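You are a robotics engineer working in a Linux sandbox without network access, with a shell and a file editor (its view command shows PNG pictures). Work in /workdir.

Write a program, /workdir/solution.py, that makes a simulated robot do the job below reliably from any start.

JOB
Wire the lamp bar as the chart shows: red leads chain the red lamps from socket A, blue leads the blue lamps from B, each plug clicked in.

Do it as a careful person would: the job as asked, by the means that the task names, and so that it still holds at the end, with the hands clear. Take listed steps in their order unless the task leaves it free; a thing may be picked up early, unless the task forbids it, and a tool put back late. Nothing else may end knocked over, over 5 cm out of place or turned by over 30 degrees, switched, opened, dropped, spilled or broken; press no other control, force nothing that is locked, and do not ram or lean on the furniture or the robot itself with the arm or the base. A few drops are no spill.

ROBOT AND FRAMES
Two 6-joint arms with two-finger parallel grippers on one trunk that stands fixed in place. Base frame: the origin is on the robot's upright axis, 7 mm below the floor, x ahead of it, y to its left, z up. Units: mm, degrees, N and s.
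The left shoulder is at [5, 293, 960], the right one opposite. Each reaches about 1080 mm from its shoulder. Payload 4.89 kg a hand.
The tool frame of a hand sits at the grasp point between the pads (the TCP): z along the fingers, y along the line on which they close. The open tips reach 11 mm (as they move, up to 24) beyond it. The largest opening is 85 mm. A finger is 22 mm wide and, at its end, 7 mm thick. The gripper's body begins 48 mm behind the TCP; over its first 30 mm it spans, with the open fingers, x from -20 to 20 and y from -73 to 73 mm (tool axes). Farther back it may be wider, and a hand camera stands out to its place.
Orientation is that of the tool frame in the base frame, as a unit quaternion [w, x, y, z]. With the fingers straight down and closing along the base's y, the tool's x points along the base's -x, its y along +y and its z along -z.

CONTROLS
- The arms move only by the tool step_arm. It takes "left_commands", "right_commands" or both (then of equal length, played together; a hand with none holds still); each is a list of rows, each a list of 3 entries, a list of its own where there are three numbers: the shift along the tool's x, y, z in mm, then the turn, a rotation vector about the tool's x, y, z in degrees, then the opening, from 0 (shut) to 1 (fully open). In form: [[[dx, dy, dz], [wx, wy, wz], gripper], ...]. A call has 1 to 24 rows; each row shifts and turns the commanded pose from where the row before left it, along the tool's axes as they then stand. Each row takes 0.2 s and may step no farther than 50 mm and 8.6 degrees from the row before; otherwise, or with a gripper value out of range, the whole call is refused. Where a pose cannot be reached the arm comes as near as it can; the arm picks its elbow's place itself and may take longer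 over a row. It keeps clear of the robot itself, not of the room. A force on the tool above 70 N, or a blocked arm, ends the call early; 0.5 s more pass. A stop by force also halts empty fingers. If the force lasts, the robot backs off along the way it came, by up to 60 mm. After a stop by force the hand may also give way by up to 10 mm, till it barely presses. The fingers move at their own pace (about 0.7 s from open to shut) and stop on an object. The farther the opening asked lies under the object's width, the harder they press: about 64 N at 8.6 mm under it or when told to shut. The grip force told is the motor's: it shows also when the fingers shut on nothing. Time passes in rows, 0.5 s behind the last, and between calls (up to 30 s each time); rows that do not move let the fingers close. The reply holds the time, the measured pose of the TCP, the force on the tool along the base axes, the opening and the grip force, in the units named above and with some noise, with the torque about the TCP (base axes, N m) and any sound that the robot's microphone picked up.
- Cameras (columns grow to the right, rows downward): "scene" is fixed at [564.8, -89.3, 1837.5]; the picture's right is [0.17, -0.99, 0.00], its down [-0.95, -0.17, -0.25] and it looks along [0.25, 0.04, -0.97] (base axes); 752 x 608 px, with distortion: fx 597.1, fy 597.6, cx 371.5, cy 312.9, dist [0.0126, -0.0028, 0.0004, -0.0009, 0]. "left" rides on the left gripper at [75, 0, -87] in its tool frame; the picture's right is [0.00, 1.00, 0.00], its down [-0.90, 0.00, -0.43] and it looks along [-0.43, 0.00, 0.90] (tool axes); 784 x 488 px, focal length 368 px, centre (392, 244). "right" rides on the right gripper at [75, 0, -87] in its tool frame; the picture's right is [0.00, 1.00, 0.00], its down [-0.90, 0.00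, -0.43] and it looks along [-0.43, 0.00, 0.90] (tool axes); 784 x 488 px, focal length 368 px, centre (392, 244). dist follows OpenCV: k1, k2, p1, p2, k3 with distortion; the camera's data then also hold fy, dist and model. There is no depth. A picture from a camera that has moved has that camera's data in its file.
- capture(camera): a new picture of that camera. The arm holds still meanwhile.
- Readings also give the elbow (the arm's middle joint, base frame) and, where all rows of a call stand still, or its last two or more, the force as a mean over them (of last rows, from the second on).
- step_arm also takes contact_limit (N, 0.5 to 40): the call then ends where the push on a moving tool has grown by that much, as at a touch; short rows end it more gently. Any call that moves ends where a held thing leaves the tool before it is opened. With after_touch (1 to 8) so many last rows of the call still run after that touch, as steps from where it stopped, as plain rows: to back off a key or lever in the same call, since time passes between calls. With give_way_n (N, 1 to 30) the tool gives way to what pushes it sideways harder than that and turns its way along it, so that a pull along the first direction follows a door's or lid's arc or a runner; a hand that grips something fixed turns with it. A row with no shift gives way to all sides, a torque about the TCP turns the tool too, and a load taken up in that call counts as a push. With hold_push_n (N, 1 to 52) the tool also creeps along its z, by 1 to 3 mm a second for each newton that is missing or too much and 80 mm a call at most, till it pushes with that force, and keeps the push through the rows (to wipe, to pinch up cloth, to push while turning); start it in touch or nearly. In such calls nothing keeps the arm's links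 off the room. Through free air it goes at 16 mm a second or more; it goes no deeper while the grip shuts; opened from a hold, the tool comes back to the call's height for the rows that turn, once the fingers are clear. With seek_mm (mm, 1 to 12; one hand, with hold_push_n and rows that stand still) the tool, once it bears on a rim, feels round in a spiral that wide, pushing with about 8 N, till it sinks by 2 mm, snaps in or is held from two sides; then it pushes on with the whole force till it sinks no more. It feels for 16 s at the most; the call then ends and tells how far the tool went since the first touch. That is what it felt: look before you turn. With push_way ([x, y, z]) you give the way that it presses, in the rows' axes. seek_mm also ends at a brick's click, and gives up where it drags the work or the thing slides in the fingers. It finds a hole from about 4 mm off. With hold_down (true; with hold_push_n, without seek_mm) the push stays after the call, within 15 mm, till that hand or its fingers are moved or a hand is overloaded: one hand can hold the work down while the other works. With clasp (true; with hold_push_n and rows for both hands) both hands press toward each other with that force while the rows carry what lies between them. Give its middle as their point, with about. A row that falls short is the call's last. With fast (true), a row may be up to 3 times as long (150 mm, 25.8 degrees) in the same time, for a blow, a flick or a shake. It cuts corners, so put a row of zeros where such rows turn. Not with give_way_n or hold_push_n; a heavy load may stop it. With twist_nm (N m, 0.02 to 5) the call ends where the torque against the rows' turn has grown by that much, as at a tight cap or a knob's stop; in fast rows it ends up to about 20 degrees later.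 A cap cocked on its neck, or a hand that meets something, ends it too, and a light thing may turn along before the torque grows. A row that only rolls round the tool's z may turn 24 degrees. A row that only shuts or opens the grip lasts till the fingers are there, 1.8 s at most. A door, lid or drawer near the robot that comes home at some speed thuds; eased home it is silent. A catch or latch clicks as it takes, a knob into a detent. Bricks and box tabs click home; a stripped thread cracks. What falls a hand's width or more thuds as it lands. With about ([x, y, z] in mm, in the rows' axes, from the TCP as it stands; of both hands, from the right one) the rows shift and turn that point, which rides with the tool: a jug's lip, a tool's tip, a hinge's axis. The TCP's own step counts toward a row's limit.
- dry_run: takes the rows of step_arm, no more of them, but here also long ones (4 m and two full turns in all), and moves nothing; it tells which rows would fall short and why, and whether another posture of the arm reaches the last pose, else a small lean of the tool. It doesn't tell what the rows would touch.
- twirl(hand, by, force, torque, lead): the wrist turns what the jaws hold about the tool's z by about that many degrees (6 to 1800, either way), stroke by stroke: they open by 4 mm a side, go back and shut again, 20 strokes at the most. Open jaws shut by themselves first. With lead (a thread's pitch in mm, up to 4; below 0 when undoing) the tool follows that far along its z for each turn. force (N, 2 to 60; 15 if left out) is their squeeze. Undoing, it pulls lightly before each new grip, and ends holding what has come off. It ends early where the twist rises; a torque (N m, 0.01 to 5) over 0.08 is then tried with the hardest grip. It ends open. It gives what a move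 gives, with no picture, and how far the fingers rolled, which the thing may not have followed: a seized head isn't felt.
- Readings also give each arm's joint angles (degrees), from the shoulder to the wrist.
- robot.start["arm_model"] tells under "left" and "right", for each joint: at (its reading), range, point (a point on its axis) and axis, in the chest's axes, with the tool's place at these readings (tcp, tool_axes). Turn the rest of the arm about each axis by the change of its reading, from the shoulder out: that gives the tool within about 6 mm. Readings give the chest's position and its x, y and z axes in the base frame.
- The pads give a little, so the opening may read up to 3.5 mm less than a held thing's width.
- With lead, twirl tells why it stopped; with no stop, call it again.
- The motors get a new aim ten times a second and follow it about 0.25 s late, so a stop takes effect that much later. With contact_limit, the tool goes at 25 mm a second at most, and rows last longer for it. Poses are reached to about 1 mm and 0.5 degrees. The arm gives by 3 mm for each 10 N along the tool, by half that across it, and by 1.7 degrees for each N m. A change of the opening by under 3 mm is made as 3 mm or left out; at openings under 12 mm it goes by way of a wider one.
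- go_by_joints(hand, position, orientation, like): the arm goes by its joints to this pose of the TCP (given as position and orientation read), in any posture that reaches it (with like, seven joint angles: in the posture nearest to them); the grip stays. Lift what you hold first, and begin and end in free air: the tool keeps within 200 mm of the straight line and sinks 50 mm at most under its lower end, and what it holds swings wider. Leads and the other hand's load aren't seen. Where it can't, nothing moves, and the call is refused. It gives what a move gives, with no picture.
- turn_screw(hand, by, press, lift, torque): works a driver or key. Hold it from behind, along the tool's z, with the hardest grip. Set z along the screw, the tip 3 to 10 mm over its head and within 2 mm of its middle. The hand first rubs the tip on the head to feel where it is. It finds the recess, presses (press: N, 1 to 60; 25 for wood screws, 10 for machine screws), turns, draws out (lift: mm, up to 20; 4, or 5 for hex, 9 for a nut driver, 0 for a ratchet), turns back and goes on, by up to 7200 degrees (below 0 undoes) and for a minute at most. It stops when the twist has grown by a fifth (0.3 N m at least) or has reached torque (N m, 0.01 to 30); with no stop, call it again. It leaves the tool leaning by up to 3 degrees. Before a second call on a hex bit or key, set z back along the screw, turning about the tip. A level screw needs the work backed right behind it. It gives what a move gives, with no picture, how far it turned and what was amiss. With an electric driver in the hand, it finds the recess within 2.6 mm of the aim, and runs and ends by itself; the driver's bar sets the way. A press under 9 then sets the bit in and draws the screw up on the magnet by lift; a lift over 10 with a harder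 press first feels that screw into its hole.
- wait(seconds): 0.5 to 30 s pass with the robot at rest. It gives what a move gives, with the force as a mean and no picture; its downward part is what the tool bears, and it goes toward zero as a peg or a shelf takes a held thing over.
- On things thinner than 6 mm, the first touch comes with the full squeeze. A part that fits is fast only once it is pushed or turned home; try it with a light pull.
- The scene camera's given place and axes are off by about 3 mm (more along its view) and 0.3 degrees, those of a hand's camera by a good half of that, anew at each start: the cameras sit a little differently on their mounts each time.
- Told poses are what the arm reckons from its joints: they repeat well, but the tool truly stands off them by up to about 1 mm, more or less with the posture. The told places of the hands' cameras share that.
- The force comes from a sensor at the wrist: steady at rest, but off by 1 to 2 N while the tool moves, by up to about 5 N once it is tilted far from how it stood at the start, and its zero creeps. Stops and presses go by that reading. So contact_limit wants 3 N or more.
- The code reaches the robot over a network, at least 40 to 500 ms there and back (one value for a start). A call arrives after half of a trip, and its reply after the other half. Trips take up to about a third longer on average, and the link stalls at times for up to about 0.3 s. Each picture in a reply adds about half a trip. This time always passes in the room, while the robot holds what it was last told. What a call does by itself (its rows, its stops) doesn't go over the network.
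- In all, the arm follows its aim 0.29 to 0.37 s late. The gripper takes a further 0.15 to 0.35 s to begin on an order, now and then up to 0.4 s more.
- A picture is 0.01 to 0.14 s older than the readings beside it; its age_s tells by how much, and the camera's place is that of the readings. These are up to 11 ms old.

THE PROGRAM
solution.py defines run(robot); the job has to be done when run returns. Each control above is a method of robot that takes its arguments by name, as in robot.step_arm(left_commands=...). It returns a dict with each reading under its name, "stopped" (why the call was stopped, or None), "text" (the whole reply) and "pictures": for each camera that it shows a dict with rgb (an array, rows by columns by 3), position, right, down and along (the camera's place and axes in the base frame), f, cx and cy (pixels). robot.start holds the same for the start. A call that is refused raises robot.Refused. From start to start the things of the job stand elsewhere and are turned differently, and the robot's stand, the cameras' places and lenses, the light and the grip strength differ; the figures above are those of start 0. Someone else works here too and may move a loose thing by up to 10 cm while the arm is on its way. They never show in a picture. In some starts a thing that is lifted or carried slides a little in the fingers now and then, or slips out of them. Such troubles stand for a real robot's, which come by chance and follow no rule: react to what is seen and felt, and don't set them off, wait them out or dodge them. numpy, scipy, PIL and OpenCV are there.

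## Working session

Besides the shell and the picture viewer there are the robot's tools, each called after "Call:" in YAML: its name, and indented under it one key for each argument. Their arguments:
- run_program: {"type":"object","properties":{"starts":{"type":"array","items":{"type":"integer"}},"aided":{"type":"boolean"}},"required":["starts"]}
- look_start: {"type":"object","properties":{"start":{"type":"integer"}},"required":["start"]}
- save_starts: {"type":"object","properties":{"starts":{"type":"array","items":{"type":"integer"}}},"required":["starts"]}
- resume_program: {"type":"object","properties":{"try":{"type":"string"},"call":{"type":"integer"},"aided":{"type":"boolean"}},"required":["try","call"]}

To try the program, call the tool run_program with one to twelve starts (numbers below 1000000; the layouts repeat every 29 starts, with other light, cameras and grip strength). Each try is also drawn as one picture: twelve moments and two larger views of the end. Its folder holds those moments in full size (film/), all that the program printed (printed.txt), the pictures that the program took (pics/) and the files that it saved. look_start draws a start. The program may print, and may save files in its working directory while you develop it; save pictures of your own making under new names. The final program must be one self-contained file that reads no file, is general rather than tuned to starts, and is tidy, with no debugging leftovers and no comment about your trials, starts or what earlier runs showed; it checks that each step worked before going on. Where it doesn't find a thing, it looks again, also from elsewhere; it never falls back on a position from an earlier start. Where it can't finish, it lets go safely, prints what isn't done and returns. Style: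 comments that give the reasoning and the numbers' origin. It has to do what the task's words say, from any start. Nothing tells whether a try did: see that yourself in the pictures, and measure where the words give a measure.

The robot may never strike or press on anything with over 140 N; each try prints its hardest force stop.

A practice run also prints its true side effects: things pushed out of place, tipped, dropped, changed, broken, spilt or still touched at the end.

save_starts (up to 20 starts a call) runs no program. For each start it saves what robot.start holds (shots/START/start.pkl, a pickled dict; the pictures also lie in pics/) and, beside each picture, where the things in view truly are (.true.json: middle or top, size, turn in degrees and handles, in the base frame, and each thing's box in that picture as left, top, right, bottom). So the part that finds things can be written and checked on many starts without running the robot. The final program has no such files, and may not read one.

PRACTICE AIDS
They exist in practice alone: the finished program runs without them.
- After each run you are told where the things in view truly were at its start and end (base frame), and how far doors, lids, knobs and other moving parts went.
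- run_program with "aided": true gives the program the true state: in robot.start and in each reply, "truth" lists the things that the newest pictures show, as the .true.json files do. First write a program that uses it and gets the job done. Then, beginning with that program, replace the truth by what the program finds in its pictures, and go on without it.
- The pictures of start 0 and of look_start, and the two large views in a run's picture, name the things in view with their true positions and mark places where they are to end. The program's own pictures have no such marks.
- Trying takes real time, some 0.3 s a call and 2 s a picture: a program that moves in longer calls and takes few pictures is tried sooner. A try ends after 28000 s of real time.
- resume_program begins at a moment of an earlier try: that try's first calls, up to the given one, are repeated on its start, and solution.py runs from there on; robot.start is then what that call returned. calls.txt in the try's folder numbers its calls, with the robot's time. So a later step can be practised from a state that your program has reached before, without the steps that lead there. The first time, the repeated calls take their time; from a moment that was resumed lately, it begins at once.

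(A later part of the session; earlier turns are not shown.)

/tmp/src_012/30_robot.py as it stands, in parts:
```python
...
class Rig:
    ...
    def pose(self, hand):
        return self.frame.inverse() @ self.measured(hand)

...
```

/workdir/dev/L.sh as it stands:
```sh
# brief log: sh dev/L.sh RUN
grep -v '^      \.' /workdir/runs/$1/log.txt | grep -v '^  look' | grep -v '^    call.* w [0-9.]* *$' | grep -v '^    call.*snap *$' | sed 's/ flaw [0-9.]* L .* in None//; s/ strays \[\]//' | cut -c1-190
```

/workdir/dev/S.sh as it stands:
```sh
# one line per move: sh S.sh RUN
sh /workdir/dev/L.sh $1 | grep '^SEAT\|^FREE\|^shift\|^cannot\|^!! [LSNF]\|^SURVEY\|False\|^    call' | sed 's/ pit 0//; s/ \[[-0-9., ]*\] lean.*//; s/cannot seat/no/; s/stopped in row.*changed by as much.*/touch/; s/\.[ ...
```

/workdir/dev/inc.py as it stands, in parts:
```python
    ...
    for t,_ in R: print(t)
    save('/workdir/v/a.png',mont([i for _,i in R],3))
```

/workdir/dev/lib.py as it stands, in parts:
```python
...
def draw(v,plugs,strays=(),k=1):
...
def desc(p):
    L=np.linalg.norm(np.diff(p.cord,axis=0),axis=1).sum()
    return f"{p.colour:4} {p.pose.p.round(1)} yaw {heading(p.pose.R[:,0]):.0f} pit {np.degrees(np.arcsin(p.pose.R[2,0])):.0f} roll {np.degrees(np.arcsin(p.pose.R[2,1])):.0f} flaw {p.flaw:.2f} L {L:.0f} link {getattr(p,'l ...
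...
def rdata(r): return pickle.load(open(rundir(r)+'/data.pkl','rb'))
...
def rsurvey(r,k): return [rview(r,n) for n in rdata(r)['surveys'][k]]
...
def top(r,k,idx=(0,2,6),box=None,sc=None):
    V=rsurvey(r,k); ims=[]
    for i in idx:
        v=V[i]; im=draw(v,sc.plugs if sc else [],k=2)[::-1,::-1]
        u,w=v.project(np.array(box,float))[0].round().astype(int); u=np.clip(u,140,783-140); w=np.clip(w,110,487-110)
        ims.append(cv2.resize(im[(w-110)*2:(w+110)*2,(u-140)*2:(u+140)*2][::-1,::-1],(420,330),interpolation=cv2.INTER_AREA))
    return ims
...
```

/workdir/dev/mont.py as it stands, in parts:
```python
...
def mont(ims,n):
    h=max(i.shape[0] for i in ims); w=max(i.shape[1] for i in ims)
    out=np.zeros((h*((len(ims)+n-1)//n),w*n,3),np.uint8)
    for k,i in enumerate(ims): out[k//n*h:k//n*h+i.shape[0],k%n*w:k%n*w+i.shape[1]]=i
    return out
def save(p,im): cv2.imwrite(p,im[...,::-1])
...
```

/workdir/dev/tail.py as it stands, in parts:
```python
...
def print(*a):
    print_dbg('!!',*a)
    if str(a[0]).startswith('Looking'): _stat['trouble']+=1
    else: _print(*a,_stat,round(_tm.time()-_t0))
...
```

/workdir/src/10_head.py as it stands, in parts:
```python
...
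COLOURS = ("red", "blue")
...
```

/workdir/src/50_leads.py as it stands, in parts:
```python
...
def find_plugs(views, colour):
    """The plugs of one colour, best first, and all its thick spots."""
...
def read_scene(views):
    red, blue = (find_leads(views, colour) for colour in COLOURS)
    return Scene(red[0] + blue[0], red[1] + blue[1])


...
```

Call:
run_program:
  starts: [28,57,50,34,45,31]

```text
start 28: the program ran to its end; ended at 774 s after 401 calls; force stops 0; side effects: none; picture: runs/015_start28/film.png
truly, at the start (base frame, mm): red plug lead middle [560.0, 290.0, 734.0]; red barrel plug middle [655.0, 301.0, 746.0], turned -75.0 degrees; red barrel plug middle [626.0, 240.0, 746.0], turned -105.0 degrees; red plug lead middle [713.0, 35.0, 742.0]; red barrel plug middle [751.0, 112.0, 746.0], turned -58.0 degrees; red barrel plug middle [798.0, 77.0, 746.0], turned -32.0 degrees; red plug lead middle [565.0, -179.0, 742.0]; red barrel plug middle [662.0, -151.0, 746.0], turned -86.0 degrees; red barrel plug middle [638.0, -199.0, 746.0], turned -90.0 degrees; blue plug lead middle [686.0, 209.0, 748.0]; blue barrel plug middle [778.0, 184.0, 748.0], turned -99.0 degrees; blue barrel plug middle [755.0, 208.0, 746.0], turned -76.0 degrees; blue plug lead middle [695.0, -58.0, 743.0]; blue barrel plug middle [769.0, -109.0, 746.0], turned -143.0 degrees; blue barrel plug middle [743.0, -127.0, 746.0], turned -119.0 degrees; blue plug lead middle [624.0, -292.0, 742.0]
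truly, at the end (base frame, mm): red plug lead middle [753.0, 252.0, 761.0]; red barrel plug middle [839.0, 288.0, 775.0], turned -96.0 degrees; red barrel plug middle [829.0, 184.0, 775.0], turned -96.0 degrees; red plug lead middle [740.0, 79.0, 757.0]; red barrel plug middle [824.0, 142.0, 775.0], turned -96.0 degrees; red barrel plug middle [809.0, -5.0, 775.0], turned -96.0 degrees; red plug lead middle [718.0, -112.0, 760.0]; red barrel plug middle [804.0, -47.0, 775.0], turned -96.0 degrees; red barrel plug middle [788.0, -194.0, 775.0], turned -97.0 degrees; blue plug lead middle [750.0, 177.0, 762.0]; blue barrel plug middle [835.0, 246.0, 775.0], turned -96.0 degrees; blue barrel plug middle [819.0, 89.0, 775.0], turned -96.0 degrees; blue plug lead middle [727.0, -22.0, 762.0]; blue barrel plug middle [814.0, 48.0, 775.0], turned -96.0 degrees; blue barrel plug middle [798.0, -100.0, 775.0], turned -96.0 degrees; blue plug lead middle [706.0, -206.0, 763.0]
All six leads are wired and clicked in. {'seat': 12, 'slide': 1, 'trouble': 0, 'extra': 3} 736

start 57: the program ran to its end; ended at 1017 s after 509 calls; force stops 0; side effects: none; picture: runs/015_start57/film.png
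truly, at the start (base frame, mm): red plug lead middle [561.0, 298.0, 733.0]; red barrel plug middle [655.0, 302.0, 746.0], turned -78.0 degrees; red barrel plug middle [627.0, 250.0, 746.0], turned -106.0 degrees; red plug lead middle [711.0, 32.0, 742.0]; red barrel plug middle [747.0, 104.0, 746.0], turned -61.0 degrees; red barrel plug middle [797.0, 77.0, 746.0], turned -33.0 degrees; red plug lead middle [566.0, -179.0, 742.0]; red barrel plug middle [666.0, -148.0, 746.0], turned -84.0 degrees; red barrel plug middle [636.0, -198.0, 746.0], turned -87.0 degrees; blue plug lead middle [685.0, 213.0, 748.0]; blue barrel plug middle [777.0, 186.0, 748.0], turned -98.0 degrees; blue barrel plug middle [754.0, 207.0, 746.0], turned -82.0 degrees; blue plug lead middle [689.0, -55.0, 743.0]; blue barrel plug middle [772.0, -113.0, 746.0], turned -138.0 degrees; blue barrel plug middle [733.0, -101.0, 746.0], turned -100.0 degrees; blue plug lead middle [615.0, -290.0, 742.0]
truly, at the end (base frame, mm): red plug lead middle [754.0, 253.0, 762.0]; red barrel plug middle [840.0, 288.0, 775.0], turned -96.0 degrees; red barrel plug middle [829.0, 184.0, 775.0], turned -96.0 degrees; red plug lead middle [739.0, 79.0, 760.0]; red barrel plug middle [824.0, 142.0, 775.0], turned -96.0 degrees; red barrel plug middle [809.0, -5.0, 775.0], turned -96.0 degrees; red plug lead middle [718.0, -111.0, 759.0]; red barrel plug middle [804.0, -47.0, 775.0], turned -94.0 degrees; red barrel plug middle [788.0, -193.0, 775.0], turned -99.0 degrees; blue plug lead middle [750.0, 177.0, 762.0]; blue barrel plug middle [835.0, 246.0, 775.0], turned -96.0 degrees; blue barrel plug middle [818.0, 90.0, 775.0], turned -97.0 degrees; blue plug lead middle [709.0, -203.0, 759.0]; blue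 barrel plug middle [794.0, -141.0, 775.0], turned -96.0 degrees; blue barrel plug middle [778.0, -288.0, 775.0], turned -96.0 degrees; blue plug lead middle [746.0, -8.0, 761.0]
All six leads are wired and clicked in. {'seat': 12, 'slide': 3, 'trouble': 0, 'extra': 12} 1017

start 50: the program ran to its end; ended at 835 s after 475 calls; force stops 0; side effects: none; picture: runs/015_start50/film.png
truly, at the start (base frame, mm): red plug lead middle [670.0, 310.0, 750.0]; red barrel plug middle [771.0, 316.0, 754.0], turned -108.0 degrees; red barrel plug middle [729.0, 241.0, 754.0], turned -114.0 degrees; red plug lead middle [648.0, 12.0, 752.0]; red barrel plug middle [700.0, 83.0, 754.0], turned -61.0 degrees; red barrel plug middle [744.0, 31.0, 754.0], turned -63.0 degrees; red plug lead middle [636.0, -163.0, 753.0]; red barrel plug middle [695.0, -196.0, 754.0], turned -130.0 degrees; red barrel plug middle [729.0, -176.0, 755.0], turned -111.0 degrees; blue plug lead middle [690.0, 161.0, 751.0]; blue barrel plug middle [750.0, 194.0, 754.0], turned -103.0 degrees; blue barrel plug middle [784.0, 159.0, 754.0], turned -113.0 degrees; blue plug lead middle [681.0, -40.0, 751.0]; blue barrel plug middle [774.0, -9.0, 754.0], turned -76.0 degrees; blue barrel plug middle [732.0, -126.0, 754.0], turned -127.0 degrees; blue plug lead middle [805.0, -363.0, 750.0]
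truly, at the end (base frame, mm): red plug lead middle [751.0, 247.0, 769.0]; red barrel plug middle [833.0, 303.0, 783.0], turned -89.0 degrees; red barrel plug middle [834.0, 198.0, 783.0], turned -90.0 degrees; red plug lead middle [756.0, 82.0, 770.0]; red barrel plug middle [834.0, 156.0, 782.0], turned -89.0 degrees; red barrel plug middle [836.0, 9.0, 783.0], turned -90.0 degrees; red plug lead middle [759.0, -111.0, 770.0]; red barrel plug middle [836.0, -34.0, 783.0], turned -89.0 degrees; red barrel plug middle [837.0, -181.0, 783.0], turned -90.0 degrees; blue plug lead middle [760.0, 171.0, 774.0]; blue barrel plug middle [834.0, 261.0, 783.0], turned -89.0 degrees; blue barrel plug middle [835.0, 103.0, 782.0], turned -90.0 degrees; blue plug lead middle [759.0, -12.0, 768.0]; blue barrel plug middle [835.0, 61.0, 783.0], turned -89.0 degrees; blue barrel plug middle [837.0, -86.0, 783.0], turned -90.0 degrees; blue plug lead middle [758.0, -202.0, 772.0]
All six leads are wired and clicked in. {'seat': 12, 'slide': 5, 'trouble': 0, 'extra': 0} 838

start 34: the program ran to its end; ended at 778 s after 438 calls; force stops 0; side effects: none; picture: runs/015_start34/film.png
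truly, at the start (base frame, mm): red plug lead middle [615.0, 171.0, 737.0]; red barrel plug middle [657.0, 245.0, 740.0], turned -52.0 degrees; red barrel plug middle [698.0, 217.0, 740.0], turned -52.0 degrees; red plug lead middle [698.0, -2.0, 737.0]; red barrel plug middle [779.0, 29.0, 740.0], turned -80.0 degrees; red barrel plug middle [784.0, 4.0, 740.0], turned -69.0 degrees; red plug lead middle [674.0, -237.0, 737.0]; red barrel plug middle [742.0, -228.0, 740.0], turned -132.0 degrees; red barrel plug middle [767.0, -265.0, 740.0], turned -81.0 degrees; blue plug lead middle [683.0, 112.0, 737.0]; blue barrel plug middle [765.0, 155.0, 740.0], turned -83.0 degrees; blue barrel plug middle [773.0, 89.0, 740.0], turned -83.0 degrees; blue plug lead middle [638.0, -113.0, 737.0]; blue barrel plug middle [727.0, -75.0, 740.0], turned -86.0 degrees; blue barrel plug middle [722.0, -146.0, 740.0], turned -87.0 degrees; blue plug lead middle [629.0, -358.0, 737.0]
truly, at the end (base frame, mm): red plug lead middle [736.0, 186.0, 759.0]; red barrel plug middle [821.0, 238.0, 769.0], turned -91.0 degrees; red barrel plug middle [819.0, 133.0, 769.0], turned -91.0 degrees; red plug lead middle [744.0, 21.0, 756.0]; red barrel plug middle [818.0, 91.0, 769.0], turned -91.0 degrees; red barrel plug middle [815.0, -57.0, 769.0], turned -91.0 degrees; red plug lead middle [734.0, -173.0, 760.0]; red barrel plug middle [814.0, -99.0, 769.0], turned -91.0 degrees; red barrel plug middle [811.0, -247.0, 769.0], turned -91.0 degrees; blue plug lead middle [740.0, 119.0, 758.0]; blue barrel plug middle [820.0, 196.0, 769.0], turned -91.0 degrees; blue barrel plug middle [817.0, 38.0, 769.0], turned -92.0 degrees; blue plug lead middle [735.0, -76.0, 759.0]; blue barrel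 plug middle [816.0, -4.0, 769.0], turned -91.0 degrees; blue barrel plug middle [813.0, -152.0, 769.0], turned -91.0 degrees; blue plug lead middle [731.0, -266.0, 761.0]
All six leads are wired and clicked in. {'seat': 12, 'slide': 4, 'trouble': 0, 'extra': 0} 731

start 45: the program ran to its end; ended at 639 s after 383 calls; force stops 0; side effects: none; picture: runs/015_start45/film.png
truly, at the start (base frame, mm): red plug lead middle [709.0, 235.0, 752.0]; red barrel plug middle [774.0, 286.0, 756.0], turned -74.0 degrees; red barrel plug middle [805.0, 233.0, 756.0], turned -97.0 degrees; red plug lead middle [699.0, 72.0, 752.0]; red barrel plug middle [786.0, 106.0, 756.0], turned -93.0 degrees; red barrel plug middle [785.0, 36.0, 756.0], turned -89.0 degrees; red plug lead middle [656.0, -98.0, 752.0]; red barrel plug middle [754.0, -109.0, 756.0], turned -119.0 degrees; red barrel plug middle [710.0, -170.0, 756.0], turned -113.0 degrees; blue plug lead middle [703.0, 156.0, 752.0]; blue barrel plug middle [761.0, 220.0, 756.0], turned -69.0 degrees; blue barrel plug middle [792.0, 181.0, 756.0], turned -52.0 degrees; blue plug lead middle [702.0, -40.0, 752.0]; blue barrel plug middle [792.0, -40.0, 756.0], turned -89.0 degrees; blue barrel plug middle [774.0, -90.0, 756.0], turned -107.0 degrees; blue plug lead middle [670.0, -283.0, 752.0]
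truly, at the end (base frame, mm): red plug lead middle [786.0, 246.0, 769.0]; red barrel plug middle [874.0, 295.0, 784.0], turned -96.0 degrees; red barrel plug middle [863.0, 191.0, 785.0], turned -96.0 degrees; red plug lead middle [771.0, 84.0, 771.0]; red barrel plug middle [858.0, 149.0, 785.0], turned -96.0 degrees; red barrel plug middle [842.0, 2.0, 785.0], turned -97.0 degrees; red plug lead middle [750.0, -105.0, 774.0]; red barrel plug middle [837.0, -40.0, 785.0], turned -96.0 degrees; red barrel plug middle [821.0, -187.0, 785.0], turned -97.0 degrees; blue plug lead middle [783.0, 184.0, 775.0]; blue barrel plug middle [870.0, 253.0, 785.0], turned -96.0 degrees; blue barrel plug middle [852.0, 97.0, 785.0], turned -97.0 degrees; blue plug lead middle [760.0, -9.0, 773.0]; blue barrel plug middle [847.0, 55.0, 785.0], turned -96.0 degrees; blue barrel plug middle [831.0, -92.0, 785.0], turned -97.0 degrees; blue plug lead middle [738.0, -199.0, 776.0]
All six leads are wired and clicked in. {'seat': 12, 'slide': 1, 'trouble': 0, 'extra': 0} 654

start 31: the program ran to its end; ended at 1697 s after 910 calls; force stops 0; side effects: none; picture: runs/015_start31/film.png
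truly, at the start (base frame, mm): red plug lead middle [645.0, 295.0, 750.0]; red barrel plug middle [738.0, 288.0, 754.0], turned -102.0 degrees; red barrel plug middle [719.0, 262.0, 754.0], turned -90.0 degrees; red plug lead middle [722.0, 115.0, 750.0]; red barrel plug middle [795.0, 178.0, 754.0], turned -95.0 degrees; red barrel plug middle [789.0, 112.0, 754.0], turned -95.0 degrees; red plug lead middle [710.0, -198.0, 751.0]; red barrel plug middle [776.0, -134.0, 754.0], turned -67.0 degrees; red barrel plug middle [802.0, -191.0, 754.0], turned -65.0 degrees; blue plug lead middle [641.0, 194.0, 750.0]; blue barrel plug middle [739.0, 210.0, 754.0], turned -85.0 degrees; blue barrel plug middle [710.0, 177.0, 754.0], turned -79.0 degrees; blue plug lead middle [696.0, 18.0, 750.0]; blue barrel plug middle [775.0, -32.0, 754.0], turned -145.0 degrees; blue barrel plug middle [721.0, -71.0, 754.0], turned -144.0 degrees; blue plug lead middle [675.0, -254.0, 750.0]
truly, at the end (base frame, mm): red plug lead middle [759.0, 260.0, 771.0]; red barrel plug middle [843.0, 310.0, 783.0], turned -91.0 degrees; red barrel plug middle [842.0, 205.0, 783.0], turned -91.0 degrees; red plug lead middle [772.0, 74.0, 771.0]; red barrel plug middle [841.0, 163.0, 783.0], turned -90.0 degrees; red barrel plug middle [840.0, 15.0, 783.0], turned -91.0 degrees; red plug lead middle [762.0, -91.0, 780.0]; red barrel plug middle [839.0, -27.0, 783.0], turned -91.0 degrees; red barrel plug middle [838.0, -175.0, 782.0], turned -91.0 degrees; blue plug lead middle [764.0, 188.0, 770.0]; blue barrel plug middle [843.0, 268.0, 783.0], turned -90.0 degrees; blue barrel plug middle [841.0, 110.0, 783.0], turned -91.0 degrees; blue plug lead middle [760.0, -5.0, 772.0]; blue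 barrel plug middle [840.0, 68.0, 783.0], turned -90.0 degrees; blue barrel plug middle [839.0, -80.0, 783.0], turned -91.0 degrees; blue plug lead middle [795.0, -189.0, 771.0]
All six leads are wired and clicked in. {'seat': 14, 'slide': 20, 'trouble': 1, 'extra': 9} 1845
```

```bash
cd /workdir/dev; cat > F.sh <<'E'
sh /workdir/dev/S.sh $1 | grep -v 'w [12][0-9].. *touch' | sed 's/no [0-9A-Z ]* grip; //g; s/ True$//; s/ \(left\|right\) [0-9]*$//; s/S[0-9]* S\([0-9]*\)(14v 12p 6l)/S\1+/; s/(18v 12p 6l)/++/; s/FREE //; s/\.0 / /g'
E
sh F.sh 015_start31; echo; sh F.sh 015_start50 | tail -11; echo;  sh F.sh 015_start34 | tail -9
```

```text
S0 SEAT red  [-67, -198, 7] yaw -5 goal 3 IN
S1 SEAT red  [-80, -196, 7] yaw 32 goal 1 OUT
S2 SEAT blue [-117, -101, 7] yaw 6 goal B
S3 SEAT blue [-99, -121, 7] yaw -36 goal 2 IN
S4 SEAT red  [-138, -49, 7] yaw 1 goal 1 IN
S5 SEAT red  [-56, 2, 7] yaw 42 goal A
S6 SEAT blue [-79, -342, 7] yaw -55 goal 2 OUT
S7 SEAT blue [-129, -381, 7] yaw -67 goal 4 IN
S8 SEAT red  [-77, -444, 7] yaw 24 goal 3 OUT
S9 SEAT blue [-117, -558, 7] yaw -47 goal 6 IN
S10 SEAT red  [-21, -489, 7] yaw -27 goal 5 IN
S11 shift 8 idx 0 at 28 [160, 110, 0] lift 22 blue [-61, -498, 28] yaw -41 pit 1 goal 4 OUT
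S13+ shift 9.2 idx 3 at -37 [140, 80, 0] lift 7 blue [-106, -536, 24] yaw -44 pit -76 goal 4 OUT
S14 shift 20 idx 2 at -34 [100, 80, -110] lift 30 blue [-96, -528, 17] yaw 171 pit -38 goal 4 OUT
S15 shift 16.8 idx 2 at -37 [120, 55, -35] lift 7 blue [-87, -455, 17] yaw 91 pit -46 goal 4 OUT
S16 shift 14.4 idx 2 at -38 [200, 80, -70] lift 7 blue [-108, -447, 20] yaw 119 pit -55 goal 4 OUT
S17 shift 19.6 idx 2 at -39 [160, 55, 110] lift 30 blue [-106, -494, 19] yaw -177 pit -53 goal 4 OUT
S18 shift 17.1 idx 4 at -43 [100, 55, -110] lift 38 blue [-117, -496, 17] yaw 158 pit -46 goal 4 OUT
S19 shift 11.4 idx 2 at -37 [80, 55, -110] lift 7 blue [-100, -453, 19] yaw 107 pit -49 goal 4 OUT
S20 shift 22.6 idx 4 at -44 [160, 110, -70] lift 7 blue [-97, -456, 20] yaw 130 pit -54 goal 4 OUT
S21 shift 24.9 idx 3 at -42 [160, 80, 110] lift 34 blue [-114, -494, 20] yaw -172 pit -57 goal 4 OUT
S22 shift 23.3 idx 3 at -42 [200, 110, -110] lift 34 blue [-114, -481, 18] yaw 170 pit -47 goal 4 OUT
S23 shift 10.6 idx 3 at -39 [80, 55, -35] lift 34 blue [-94, -484, 19] yaw 78 pit -55 goal 4 OUT
S24 shift 26.7 idx 2 at -31 [180, 55, -70] lift 7 blue [-90, -473, 23] yaw 141 pit -69 goal 4 OUT
S25 shift 13.6 idx 2 at -36 [180, 55, -70] lift 30 blue [-89, -474, 23] yaw 116 pit -69 goal 4 OUT
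S26 shift 11.4 idx 2 at -39 [160, 80, -35] lift 7 blue [-84, -478, 22] yaw 87 pit -63 goal 4 OUT
S27 shift 24.7 idx 2 at -37 [160, 80, 110] lift 30 blue [-90, -477, 20] yaw 166 pit -64 goal 4 OUT
S28 shift 17.3 idx 2 at -36 [100, 80, 110] lift 7 blue [-101, -475, 16] yaw -172 pit -46 goal 4 OUT
S29 shift 39.1 idx 24 at 35 [0, 55, 110] lift 7 blue [-96, -485, 17] yaw -160 pit -39 goal 4 OUT
S30 shift 26.3 idx 33 at 51 [240, 55, 0] lift 7 blue [-88, -468, 13] yaw -56 pit -31 goal 4 OUT
S31 SEAT blue [-89, -495, 13] yaw -77 pit -33 goal 4 OUT
S33+ S34++ blue [-71, -764, 7] yaw -161 pit -20 goal 6 IN False
shift 35.3 idx 5 at -48 [100, 140, 0] lift 7 blue [-39, -761, 10] yaw -12 pit -17 goal 4 OUT
!! Looking again: the fingers met something 7 mm above the grip
S36+ S37++ SEAT blue [-15, -432, 35] yaw 0 pit 1 flaw 0.46 L 248 link -1 alt 999 in 4 OUT goal 4 OUT
    call 830 1563.5 right [-37, -432, 54] F [0, -1, 0] w 14.1 pop  
S39+ S40++ SEAT blue [-15, -579, 35] yaw -1 pit -1 flaw 0.50 L 249 link -1 alt 999 in 6 IN goal 6 IN
    call 873 1640.5 right [-36, -579, 55] F [0, -0, 0] w 14.1 pop  
S42+ S43++ 

S7 shift 11 idx 3 at -43 [140, 110, 35] lift 7 red  [-37, -488, 7] yaw -15 goal 3 OUT
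S8 SEAT red  [-141, -382, 7] yaw 68 goal 3 OUT
S9 shift 8.3 idx 6 at -60 [320, 35, 0] lift 7 red  [-120, -61, 7] yaw -27 pit 4 goal 1 IN
S10 SEAT red  [-102, -96, 7] yaw -45 goal 1 IN
S11 shift 18.9 idx 12 at -58 [220, 55, 0] lift 7 blue [-22, -153, 7] yaw -65 goal 2 IN
S12 shift 11.7 idx 4 at -49 [140, 110, -35] lift 7 blue [-50, -576, 7] yaw 78 goal 4 OUT
S13 SEAT blue [-106, -522, 7] yaw 39 goal 4 OUT
S14 SEAT blue [-53, -560, 7] yaw -30 goal 6 IN
S15 shift 12 idx 2 at -36 [160, 55, 70] lift 7 blue [-130, -175, 7] yaw -102 goal 2 IN
S16 SEAT blue [-133, -153, 7] yaw -64 goal 2 IN
S17 

S8 shift 5.5 idx 2 at -36 [240, 20, -35] lift 7 red  [-47, -235, 7] yaw 23 goal 3 IN
S9 SEAT blue [-102, -315, 7] yaw 5 goal 2 OUT
S10 SEAT red  [-55, -274, 7] yaw -11 goal 3 IN
S11 shift 22.7 idx 27 at -130 [40, 35, 35] lift 7 red  [-32, -207, 7] yaw 22 goal 1 OUT
S12 shift 1.9 idx 0 at 17 [340, 20, 35] lift 7 blue [-94, -379, 7] yaw -55 goal 4 IN
S13 SEAT blue [-78, -388, 7] yaw -50 goal 4 IN
S14 shift 8.9 idx 7 at -71 [140, 55, 0] lift 7 red  [-32, -183, 7] yaw 26 goal 1 OUT
S15 SEAT red  [-83, -134, 7] yaw 49 goal 1 OUT
S16 
```

```bash
cd /workdir/dev; cat > a.py <<'E'
from lib import *
ims=[]
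for k in (9,10,11,13,14,17,30,31):
    V=rsurvey('015_start31',k); v=V[3]
    im=cv2.resize(v.rgb[::-1,::-1][130:360,240:540],None,fx=1.4,fy=1.4); cv2.putText(im,str(k),(5,25),0,0.8,(255,255,0),2); ims.append(im)
a=mont(ims,4)
V=rsurvey('015_start31',32); sc=read_scene(V)
for p in sc.plugs:
    if p.colour=='blue': print(desc(p))
P,_=find_plugs(V,'blue'); print([(p.pose.p.round(),round(p.flaw,2)) for p in P])
b=np.hstack([cv2.resize(draw(V[i],sc.plugs),(840,523)) for i in (1,3)])
save('/workdir/v/a.png',np.vstack([a,b]))
E
python3 a.py; grep '^SURVEY' ../runs/015_start57/log.txt | cut -c1-90 | head -20
```

```text
blue [-14.5 -42.7  37.2] yaw -1 pit 1 roll 0 flaw 0.51 L 268 link 11 alt 999 z 14..37 B
blue [ -15.3 -242.4   36.4] yaw 1 pit -2 roll 0 flaw 0.53 L 267 link 9 alt 999 z 13..38 2 OUT
blue [ -15.8 -389.8   37.2] yaw -1 pit -2 roll 0 flaw 0.53 L 267 link 9 alt 999 z 13..38 4 IN
blue [ -15.8 -200.3   36.5] yaw -1 pit -1 roll 0 flaw 0.69 L 268 link 11 alt 999 z 14..37 2 IN
blue [ -15.6 -580.    36. ] yaw -1 pit -1 roll 0 flaw 0.48 L 247 link -1 alt 999 z 19..37 6 IN
blue [ -15.7 -431.8   35.4] yaw -0 pit 2 roll 0 flaw 0.55 L 247 link -1 alt 999 z 19..37 4 OUT
[(array([ -16., -580.,   36.]), np.float64(0.48)), (array([-15., -43.,  37.]), np.float64(0.51)), (array([ -15., -242.,   36.]), np.float64(0.53)), (array([ -16., -390.,   37.]), np.float64(0.53)), (array([ -16., -432.,   35.]), np.float64(0.55)), (array([ -16., -200.,   37.]), np.float64(0.69)), (array([ -56., -763.,    7.]), np.float64(1.8))]
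SURVEY 0 views 8 plugs 12 leads 6 flaw 0.55 link 6 alt 999 strays []
SURVEY 1 views 14 plugs 12 leads 6 flaw 1.57 link 100 alt 999 strays [[-73.0, -398.0, 8.0]
SURVEY 2 views 18 plugs 12 leads 6 flaw 0.47 link 6 alt 999 strays []
SURVEY 3 views 8 plugs 12 leads 6 flaw 0.5 link 8 alt 999 strays []
SURVEY 4 views 14 plugs 12 leads 6 flaw 0.54 link 6 alt 999 strays []
SURVEY 5 views 18 plugs 12 leads 6 flaw 0.55 link 6 alt 999 strays []
SURVEY 6 views 8 plugs 12 leads 6 flaw 0.57 link 7 alt 999 strays []
SURVEY 7 views 14 plugs 12 leads 6 flaw 0.44 link 7 alt 999 strays []
SURVEY 8 views 18 plugs 12 leads 6 flaw 1.73 link 122 alt 999 strays []
SURVEY 9 views 8 plugs 12 leads 6 flaw 0.6 link 7 alt 999 strays []
SURVEY 10 views 14 plugs 12 leads 6 flaw 0.57 link 7 alt 999 strays []
SURVEY 11 views 8 plugs 12 leads 6 flaw 0.55 link 7 alt 999 strays []
SURVEY 12 views 14 plugs 12 leads 6 flaw 1.66 link 91 alt 999 strays [[-71.0, -399.0, 6.0]
SURVEY 13 views 18 plugs 12 leads 6 flaw 0.61 link 6 alt 999 strays []
SURVEY 14 views 8 plugs 12 leads 6 flaw 0.63 link 8 alt 14 strays []
SURVEY 15 views 14 plugs 12 leads 6 flaw 0.62 link 6 alt 13 strays []
SURVEY 16 views 18 plugs 12 leads 6 flaw 0.63 link 7 alt 14 strays []
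SURVEY 17 views 8 plugs 12 leads 6 flaw 0.52 link 8 alt 14 strays []
SURVEY 18 views 8 plugs 12 leads 6 flaw 0.57 link 7 alt 13 strays []
SURVEY 19 views 8 plugs 12 leads 6 flaw 0.55 link 7 alt 13 strays []
```

View /workdir/v/a.png

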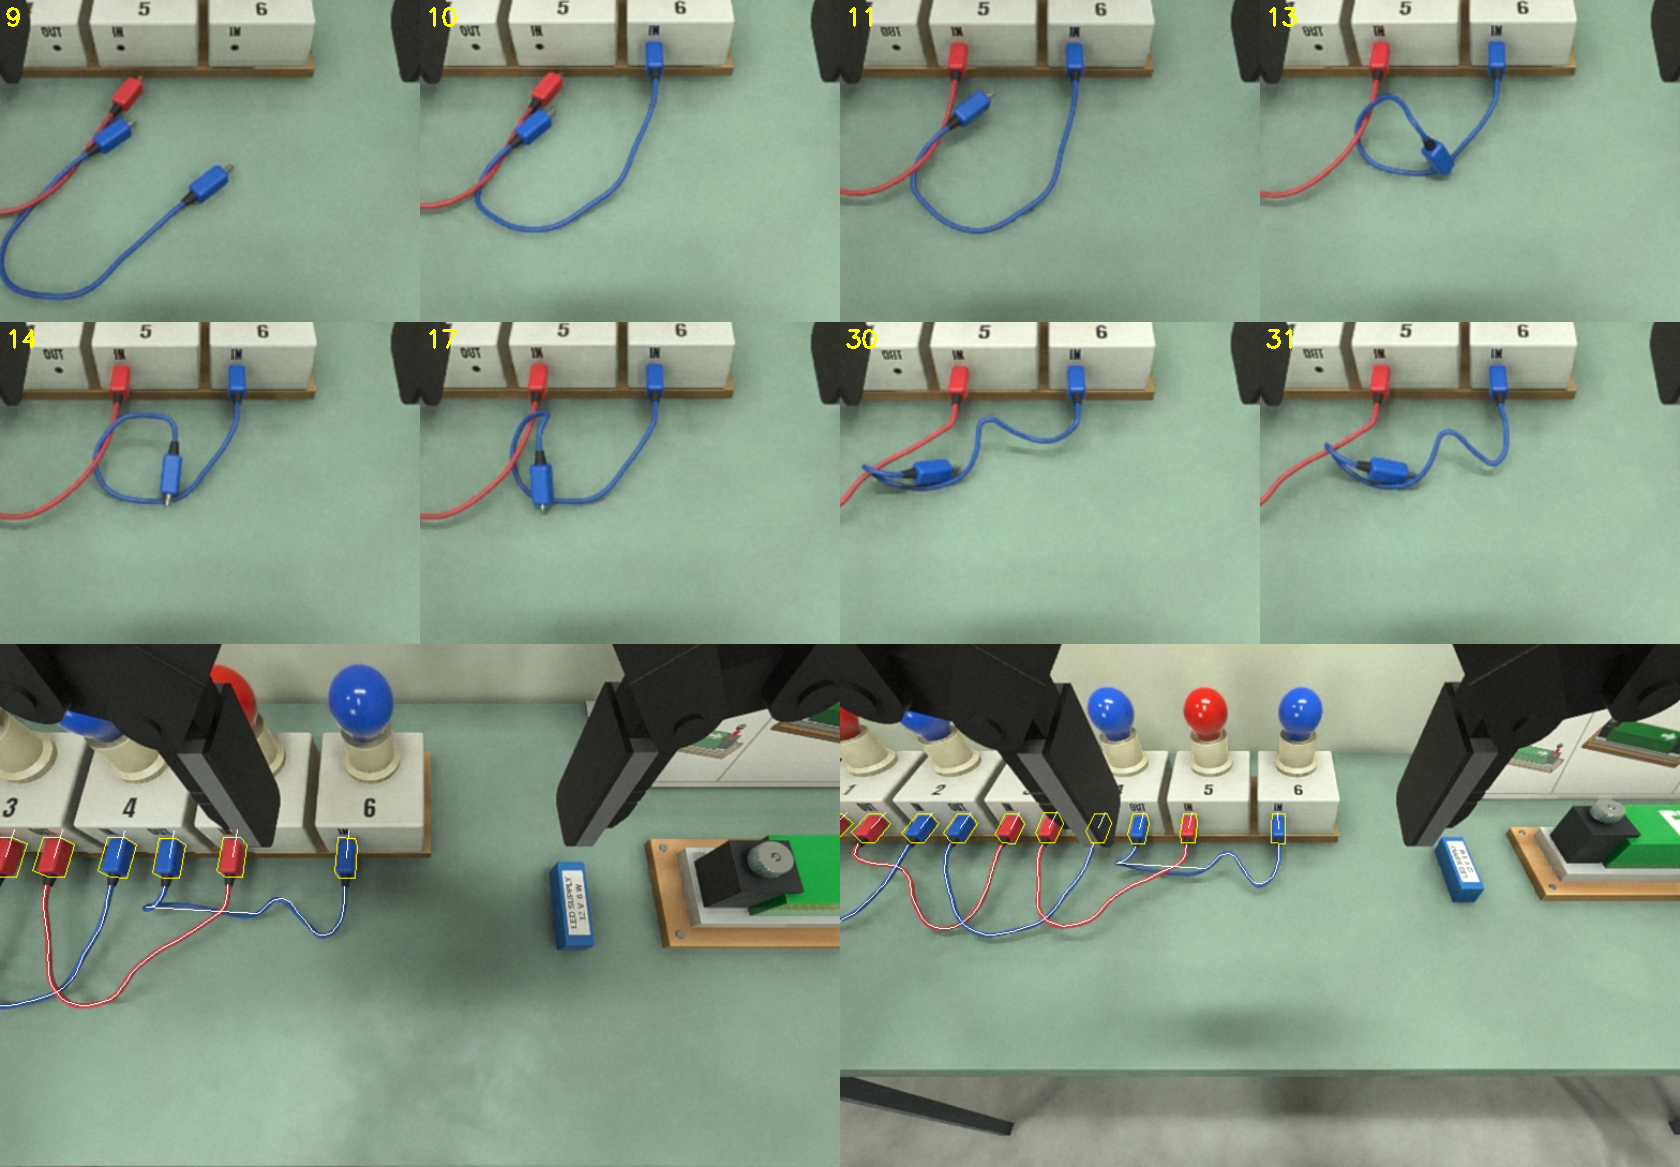

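```bash
cd /workdir/dev; grep -h '^      \.' ../runs/015_start31/log.txt | grep '\-7[0-9][0-9]\.' | cut -c9-110; cat > a.py <<'E'
from lib import *
import re
from multiprocessing import Pool
def one(r):
    k=len(rdata(r)['surveys'])-1; V=rsurvey(r,k); o=[]
    for c in COLOURS:
        P,S=find_plugs(V,c); F=[p for p in P if not p.socket]
        S=[s for s in S if s[1]<-620 or s[1]>40 or s[0]<-150]
        if F or S: o.append(f"{c} spots y {[int(f([s[1] for s in S])) for f in (min,max)] if S else ''} fakes "+' '.join(f'{p.pose.p[1]:.0f}:{p.flaw:.2f}' for p in F))
    return r[4:],o
if __name__=='__main__':
    R={}
    for d in sorted(glob.glob('/workdir/runs/01[02345]_*')): R[int(d.split('start')[-1])]=d.split('/')[-1]
    for r,o in Pool(2).map(one,list(R.values())):
        if o: print(r,*o)
    P=np.array([eval(re.search(r'\[.*\]',l).group()) for d in R.values() for l in [l for l in open(f'/workdir/runs/{d}/log.txt') if l.startswith('      .')][:12]])
    print(P.min(0),P.max(0))
E
python3 a.py
```

```text
blue [-71.5, -764.6, 7.5] yaw -161 pit -20 flaw 1.58 L 269 link 125 alt 999 in None goal 6 IN
blue [-39.6, -761.4, 10.5] yaw -12 pit -17 flaw 1.91 L 269 link 125 alt 999 in None goal 4 OUT
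start1 blue spots y [-776, -761] fakes -765:1.76 -762:1.84
start2 blue spots y [-775, -761] fakes -762:2.01 -763:2.08
start21 blue spots y [-776, -761] fakes -763:1.63 -763:1.88
start28 blue spots y [-765, -760] fakes -764:1.63 -763:1.90
start3 blue spots y [-772, -762] fakes -765:1.88 -762:2.11
start4 blue spots y [-775, -760] fakes -764:1.87 -765:2.20
start5 blue spots y [-764, -759] fakes -762:1.70 -762:1.72
start6 blue spots y [-775, -761] fakes -763:1.76 -762:1.79
start10 blue spots y [-774, -761] fakes -765:1.74 -762:2.21
start11 blue spots y [-765, -760] fakes -763:1.56 -763:1.73
start12 blue spots y [-765, -760] fakes -763:1.71 -765:1.80
start13 blue spots y [-764, -759] fakes -761:2.05 -761:2.05
start14 blue spots y [-775, -760] fakes -763:1.89 -763:1.95
start15 blue spots y [-776, -760] fakes -763:1.77 -763:1.91
start16 blue spots y [-774, -760] fakes -762:2.05 -763:2.17
start17 blue spots y [-765, -760] fakes -762:1.83 -762:1.93
start18 blue spots y [-776, -761] fakes -763:1.93 -762:2.26
start7 blue spots y [-765, -760] fakes -760:1.82 -763:1.90
start8 blue spots y [-775, -760] fakes -763:1.77 -761:1.84
start9 blue spots y [-776, -761] fakes -760:1.58 -764:1.99
start19 blue spots y [-764, -760] fakes -761:1.68
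start20 blue spots y [-764, -761] fakes -761:1.85 -764:1.88
start22 blue spots y [-765, -762] fakes -761:1.62 -762:1.77
start23 blue spots y [-776, -760] fakes -764:1.82 -763:2.07
start24 blue spots y [-777, -759] fakes -763:1.74
start25 blue spots y [-777, -762] fakes -763:1.65 -763:1.74
start26 blue spots y [-765, -760] fakes -763:2.04 -763:2.11
start27 blue spots y [-775, -762] fakes -763:1.71 -763:1.80
start31 blue spots y [-776, -759] fakes -764:1.54 -765:2.77
start34 blue spots y [-776, -761] fakes -763:1.52 -765:1.54
start45 blue spots y [-777, -759] fakes -760:1.77 -763:1.79
start50 blue spots y [-778, -762] fakes -765:1.94 -764:1.96
start57 blue spots y [-765, -760] fakes -763:1.63 -763:1.74
[-222.3 -764.4    6.4] [-9.9 46.4 13.2]
```

```bash
cd /workdir/dev; grep '^      \.' ../runs/01*/log.txt | grep ', \-\(7[0-9]\|6[6-9]\)[0-9]\.' | cut -c9-140 | sed 's/log.txt: *//' | head; grep '^      \.' ../runs/015_start57/log.txt | head -12 | cut -c9-110; cat > a.py <<'E'
from lib import *
ims=[]
for k in (0,1,2):
    V=rsurvey('015_start57',k); sc=read_scene(V)
    print(k,[desc(p) for p in sc.plugs if not p.traced or p.flaw>1.2])
    ims+=top('015_start57',k,idx=(3,),box=[-120,-430,0],sc=sc)
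ims+=top('015_start57',2,idx=(3,7,9),box=[-120,-400,0])
save('/workdir/v/a.png',mont(ims,3))
E
python3 a.py
```

```text
010_start1/. blue [-51.5, -684.9, 7.0] yaw -20 pit 0 flaw 0.51 L 267 link 8 alt 999 in None goal 6 IN
010_start1/. blue [-51.6, -684.7, 7.0] yaw -20 pit 0 flaw 0.49 L 266 link 8 alt 999 in None goal 6 IN
010_start1/. blue [-51.8, -684.6, 7.0] yaw -20 pit 0 flaw 0.46 L 266 link 8 alt 999 in None goal 6 IN
010_start1/. blue [-51.7, -684.8, 7.0] yaw -20 pit 0 flaw 0.57 L 266 link 7 alt 999 in None goal 6 IN
010_start1/. blue [-51.3, -685.1, 7.0] yaw -20 pit 0 flaw 0.47 L 267 link 8 alt 999 in None goal 6 IN
010_start1/. blue [-51.4, -685.0, 7.0] yaw -20 pit 0 flaw 0.57 L 267 link 9 alt 999 in None goal 6 IN
010_start1/. blue [-51.4, -684.9, 7.0] yaw -20 pit 0 flaw 0.45 L 267 link 8 alt 999 in None goal 6 IN
010_start1/. blue [-51.3, -684.8, 7.0] yaw -20 pit 0 flaw 0.47 L 267 link 8 alt 999 in None goal 6 IN
010_start1/. blue [-51.7, -684.7, 7.0] yaw -20 pit 0 flaw 0.57 L 266 link 8 alt 999 in None goal 6 IN
010_start1/. blue [-51.4, -684.9, 7.0] yaw -20 pit 0 flaw 0.46 L 267 link 8 alt 999 in None goal 6 IN
red  [-222.3, -61.5, 7.0] yaw -10 pit 0 flaw 0.32 L 262 link 5 alt 999 in None goal 1 IN
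red  [-200.5, -6.3, 7.0] yaw 17 pit 0 flaw 0.35 L 262 link 5 alt 999 in None goal A
red  [-88.0, -193.4, 7.0] yaw 34 pit 0 flaw 0.39 L 263 link 4 alt 999 in None goal 1 OUT
red  [-34.5, -214.6, 7.0] yaw 65 pit 0 flaw 0.43 L 263 link 4 alt 999 in None goal 3 IN
red  [-166.0, -506.0, 7.0] yaw 9 pit 0 flaw 0.45 L 263 link 4 alt 999 in None goal 5 IN
red  [-141.3, -453.0, 7.0] yaw 13 pit 0 flaw 0.47 L 263 link 4 alt 999 in None goal 3 OUT
blue [-91.6, -90.7, 8.2] yaw 13 pit -5 flaw 0.33 L 267 link 6 alt 999 in None goal 2 IN
blue [-109.9, -608.3, 7.0] yaw -32 pit 0 flaw 0.34 L 267 link 5 alt 999 in None goal 2 OUT
blue [-80.8, -638.2, 7.0] yaw -13 pit 0 flaw 0.35 L 267 link 5 alt 999 in None goal 4 IN
blue [-66.4, -108.4, 9.0] yaw -3 pit -8 flaw 0.36 L 267 link 6 alt 999 in None goal B
blue [-51.0, -764.4, 7.0] yaw 0 pit 0 flaw 1.56 L 245 link 100 alt 999 in None goal 4 OUT
blue [-72.1, -761.7, 13.2] yaw -164 pit -15 flaw 1.57 L 245 link 100 alt 999 in None goal 6 IN
0 ['red  [-200.2   -6.3    7. ] yaw 18 pit 0 roll 0 flaw 0.42 L 315 link -1 alt 999 z -54..7 None', 'red  [-222.5  -61.3    7. ] yaw -10 pit 0 roll 0 flaw 0.47 L 315 link -1 alt 999 z -54..7 None']
1 ['blue [ -51.  -764.4    7. ] yaw 0 pit 0 roll 0 flaw 1.56 L 245 link 100 alt 999 z -40..22 None', 'blue [ -72.1 -761.7   13.2] yaw -164 pit -15 roll 0 flaw 1.57 L 245 link 100 alt 999 z -40..22 None']
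2 ['blue [ -39.9 -406.8    7. ] yaw -42 pit 0 roll 0 flaw 0.47 L 258 link -1 alt 999 z 3..8 None', 'blue [ -82.6 -402.1    7. ] yaw -11 pit 0 roll 0 flaw 0.00 L 258 link -1 alt 999 z 3..8 None']grep: warning: stray \ before -
```

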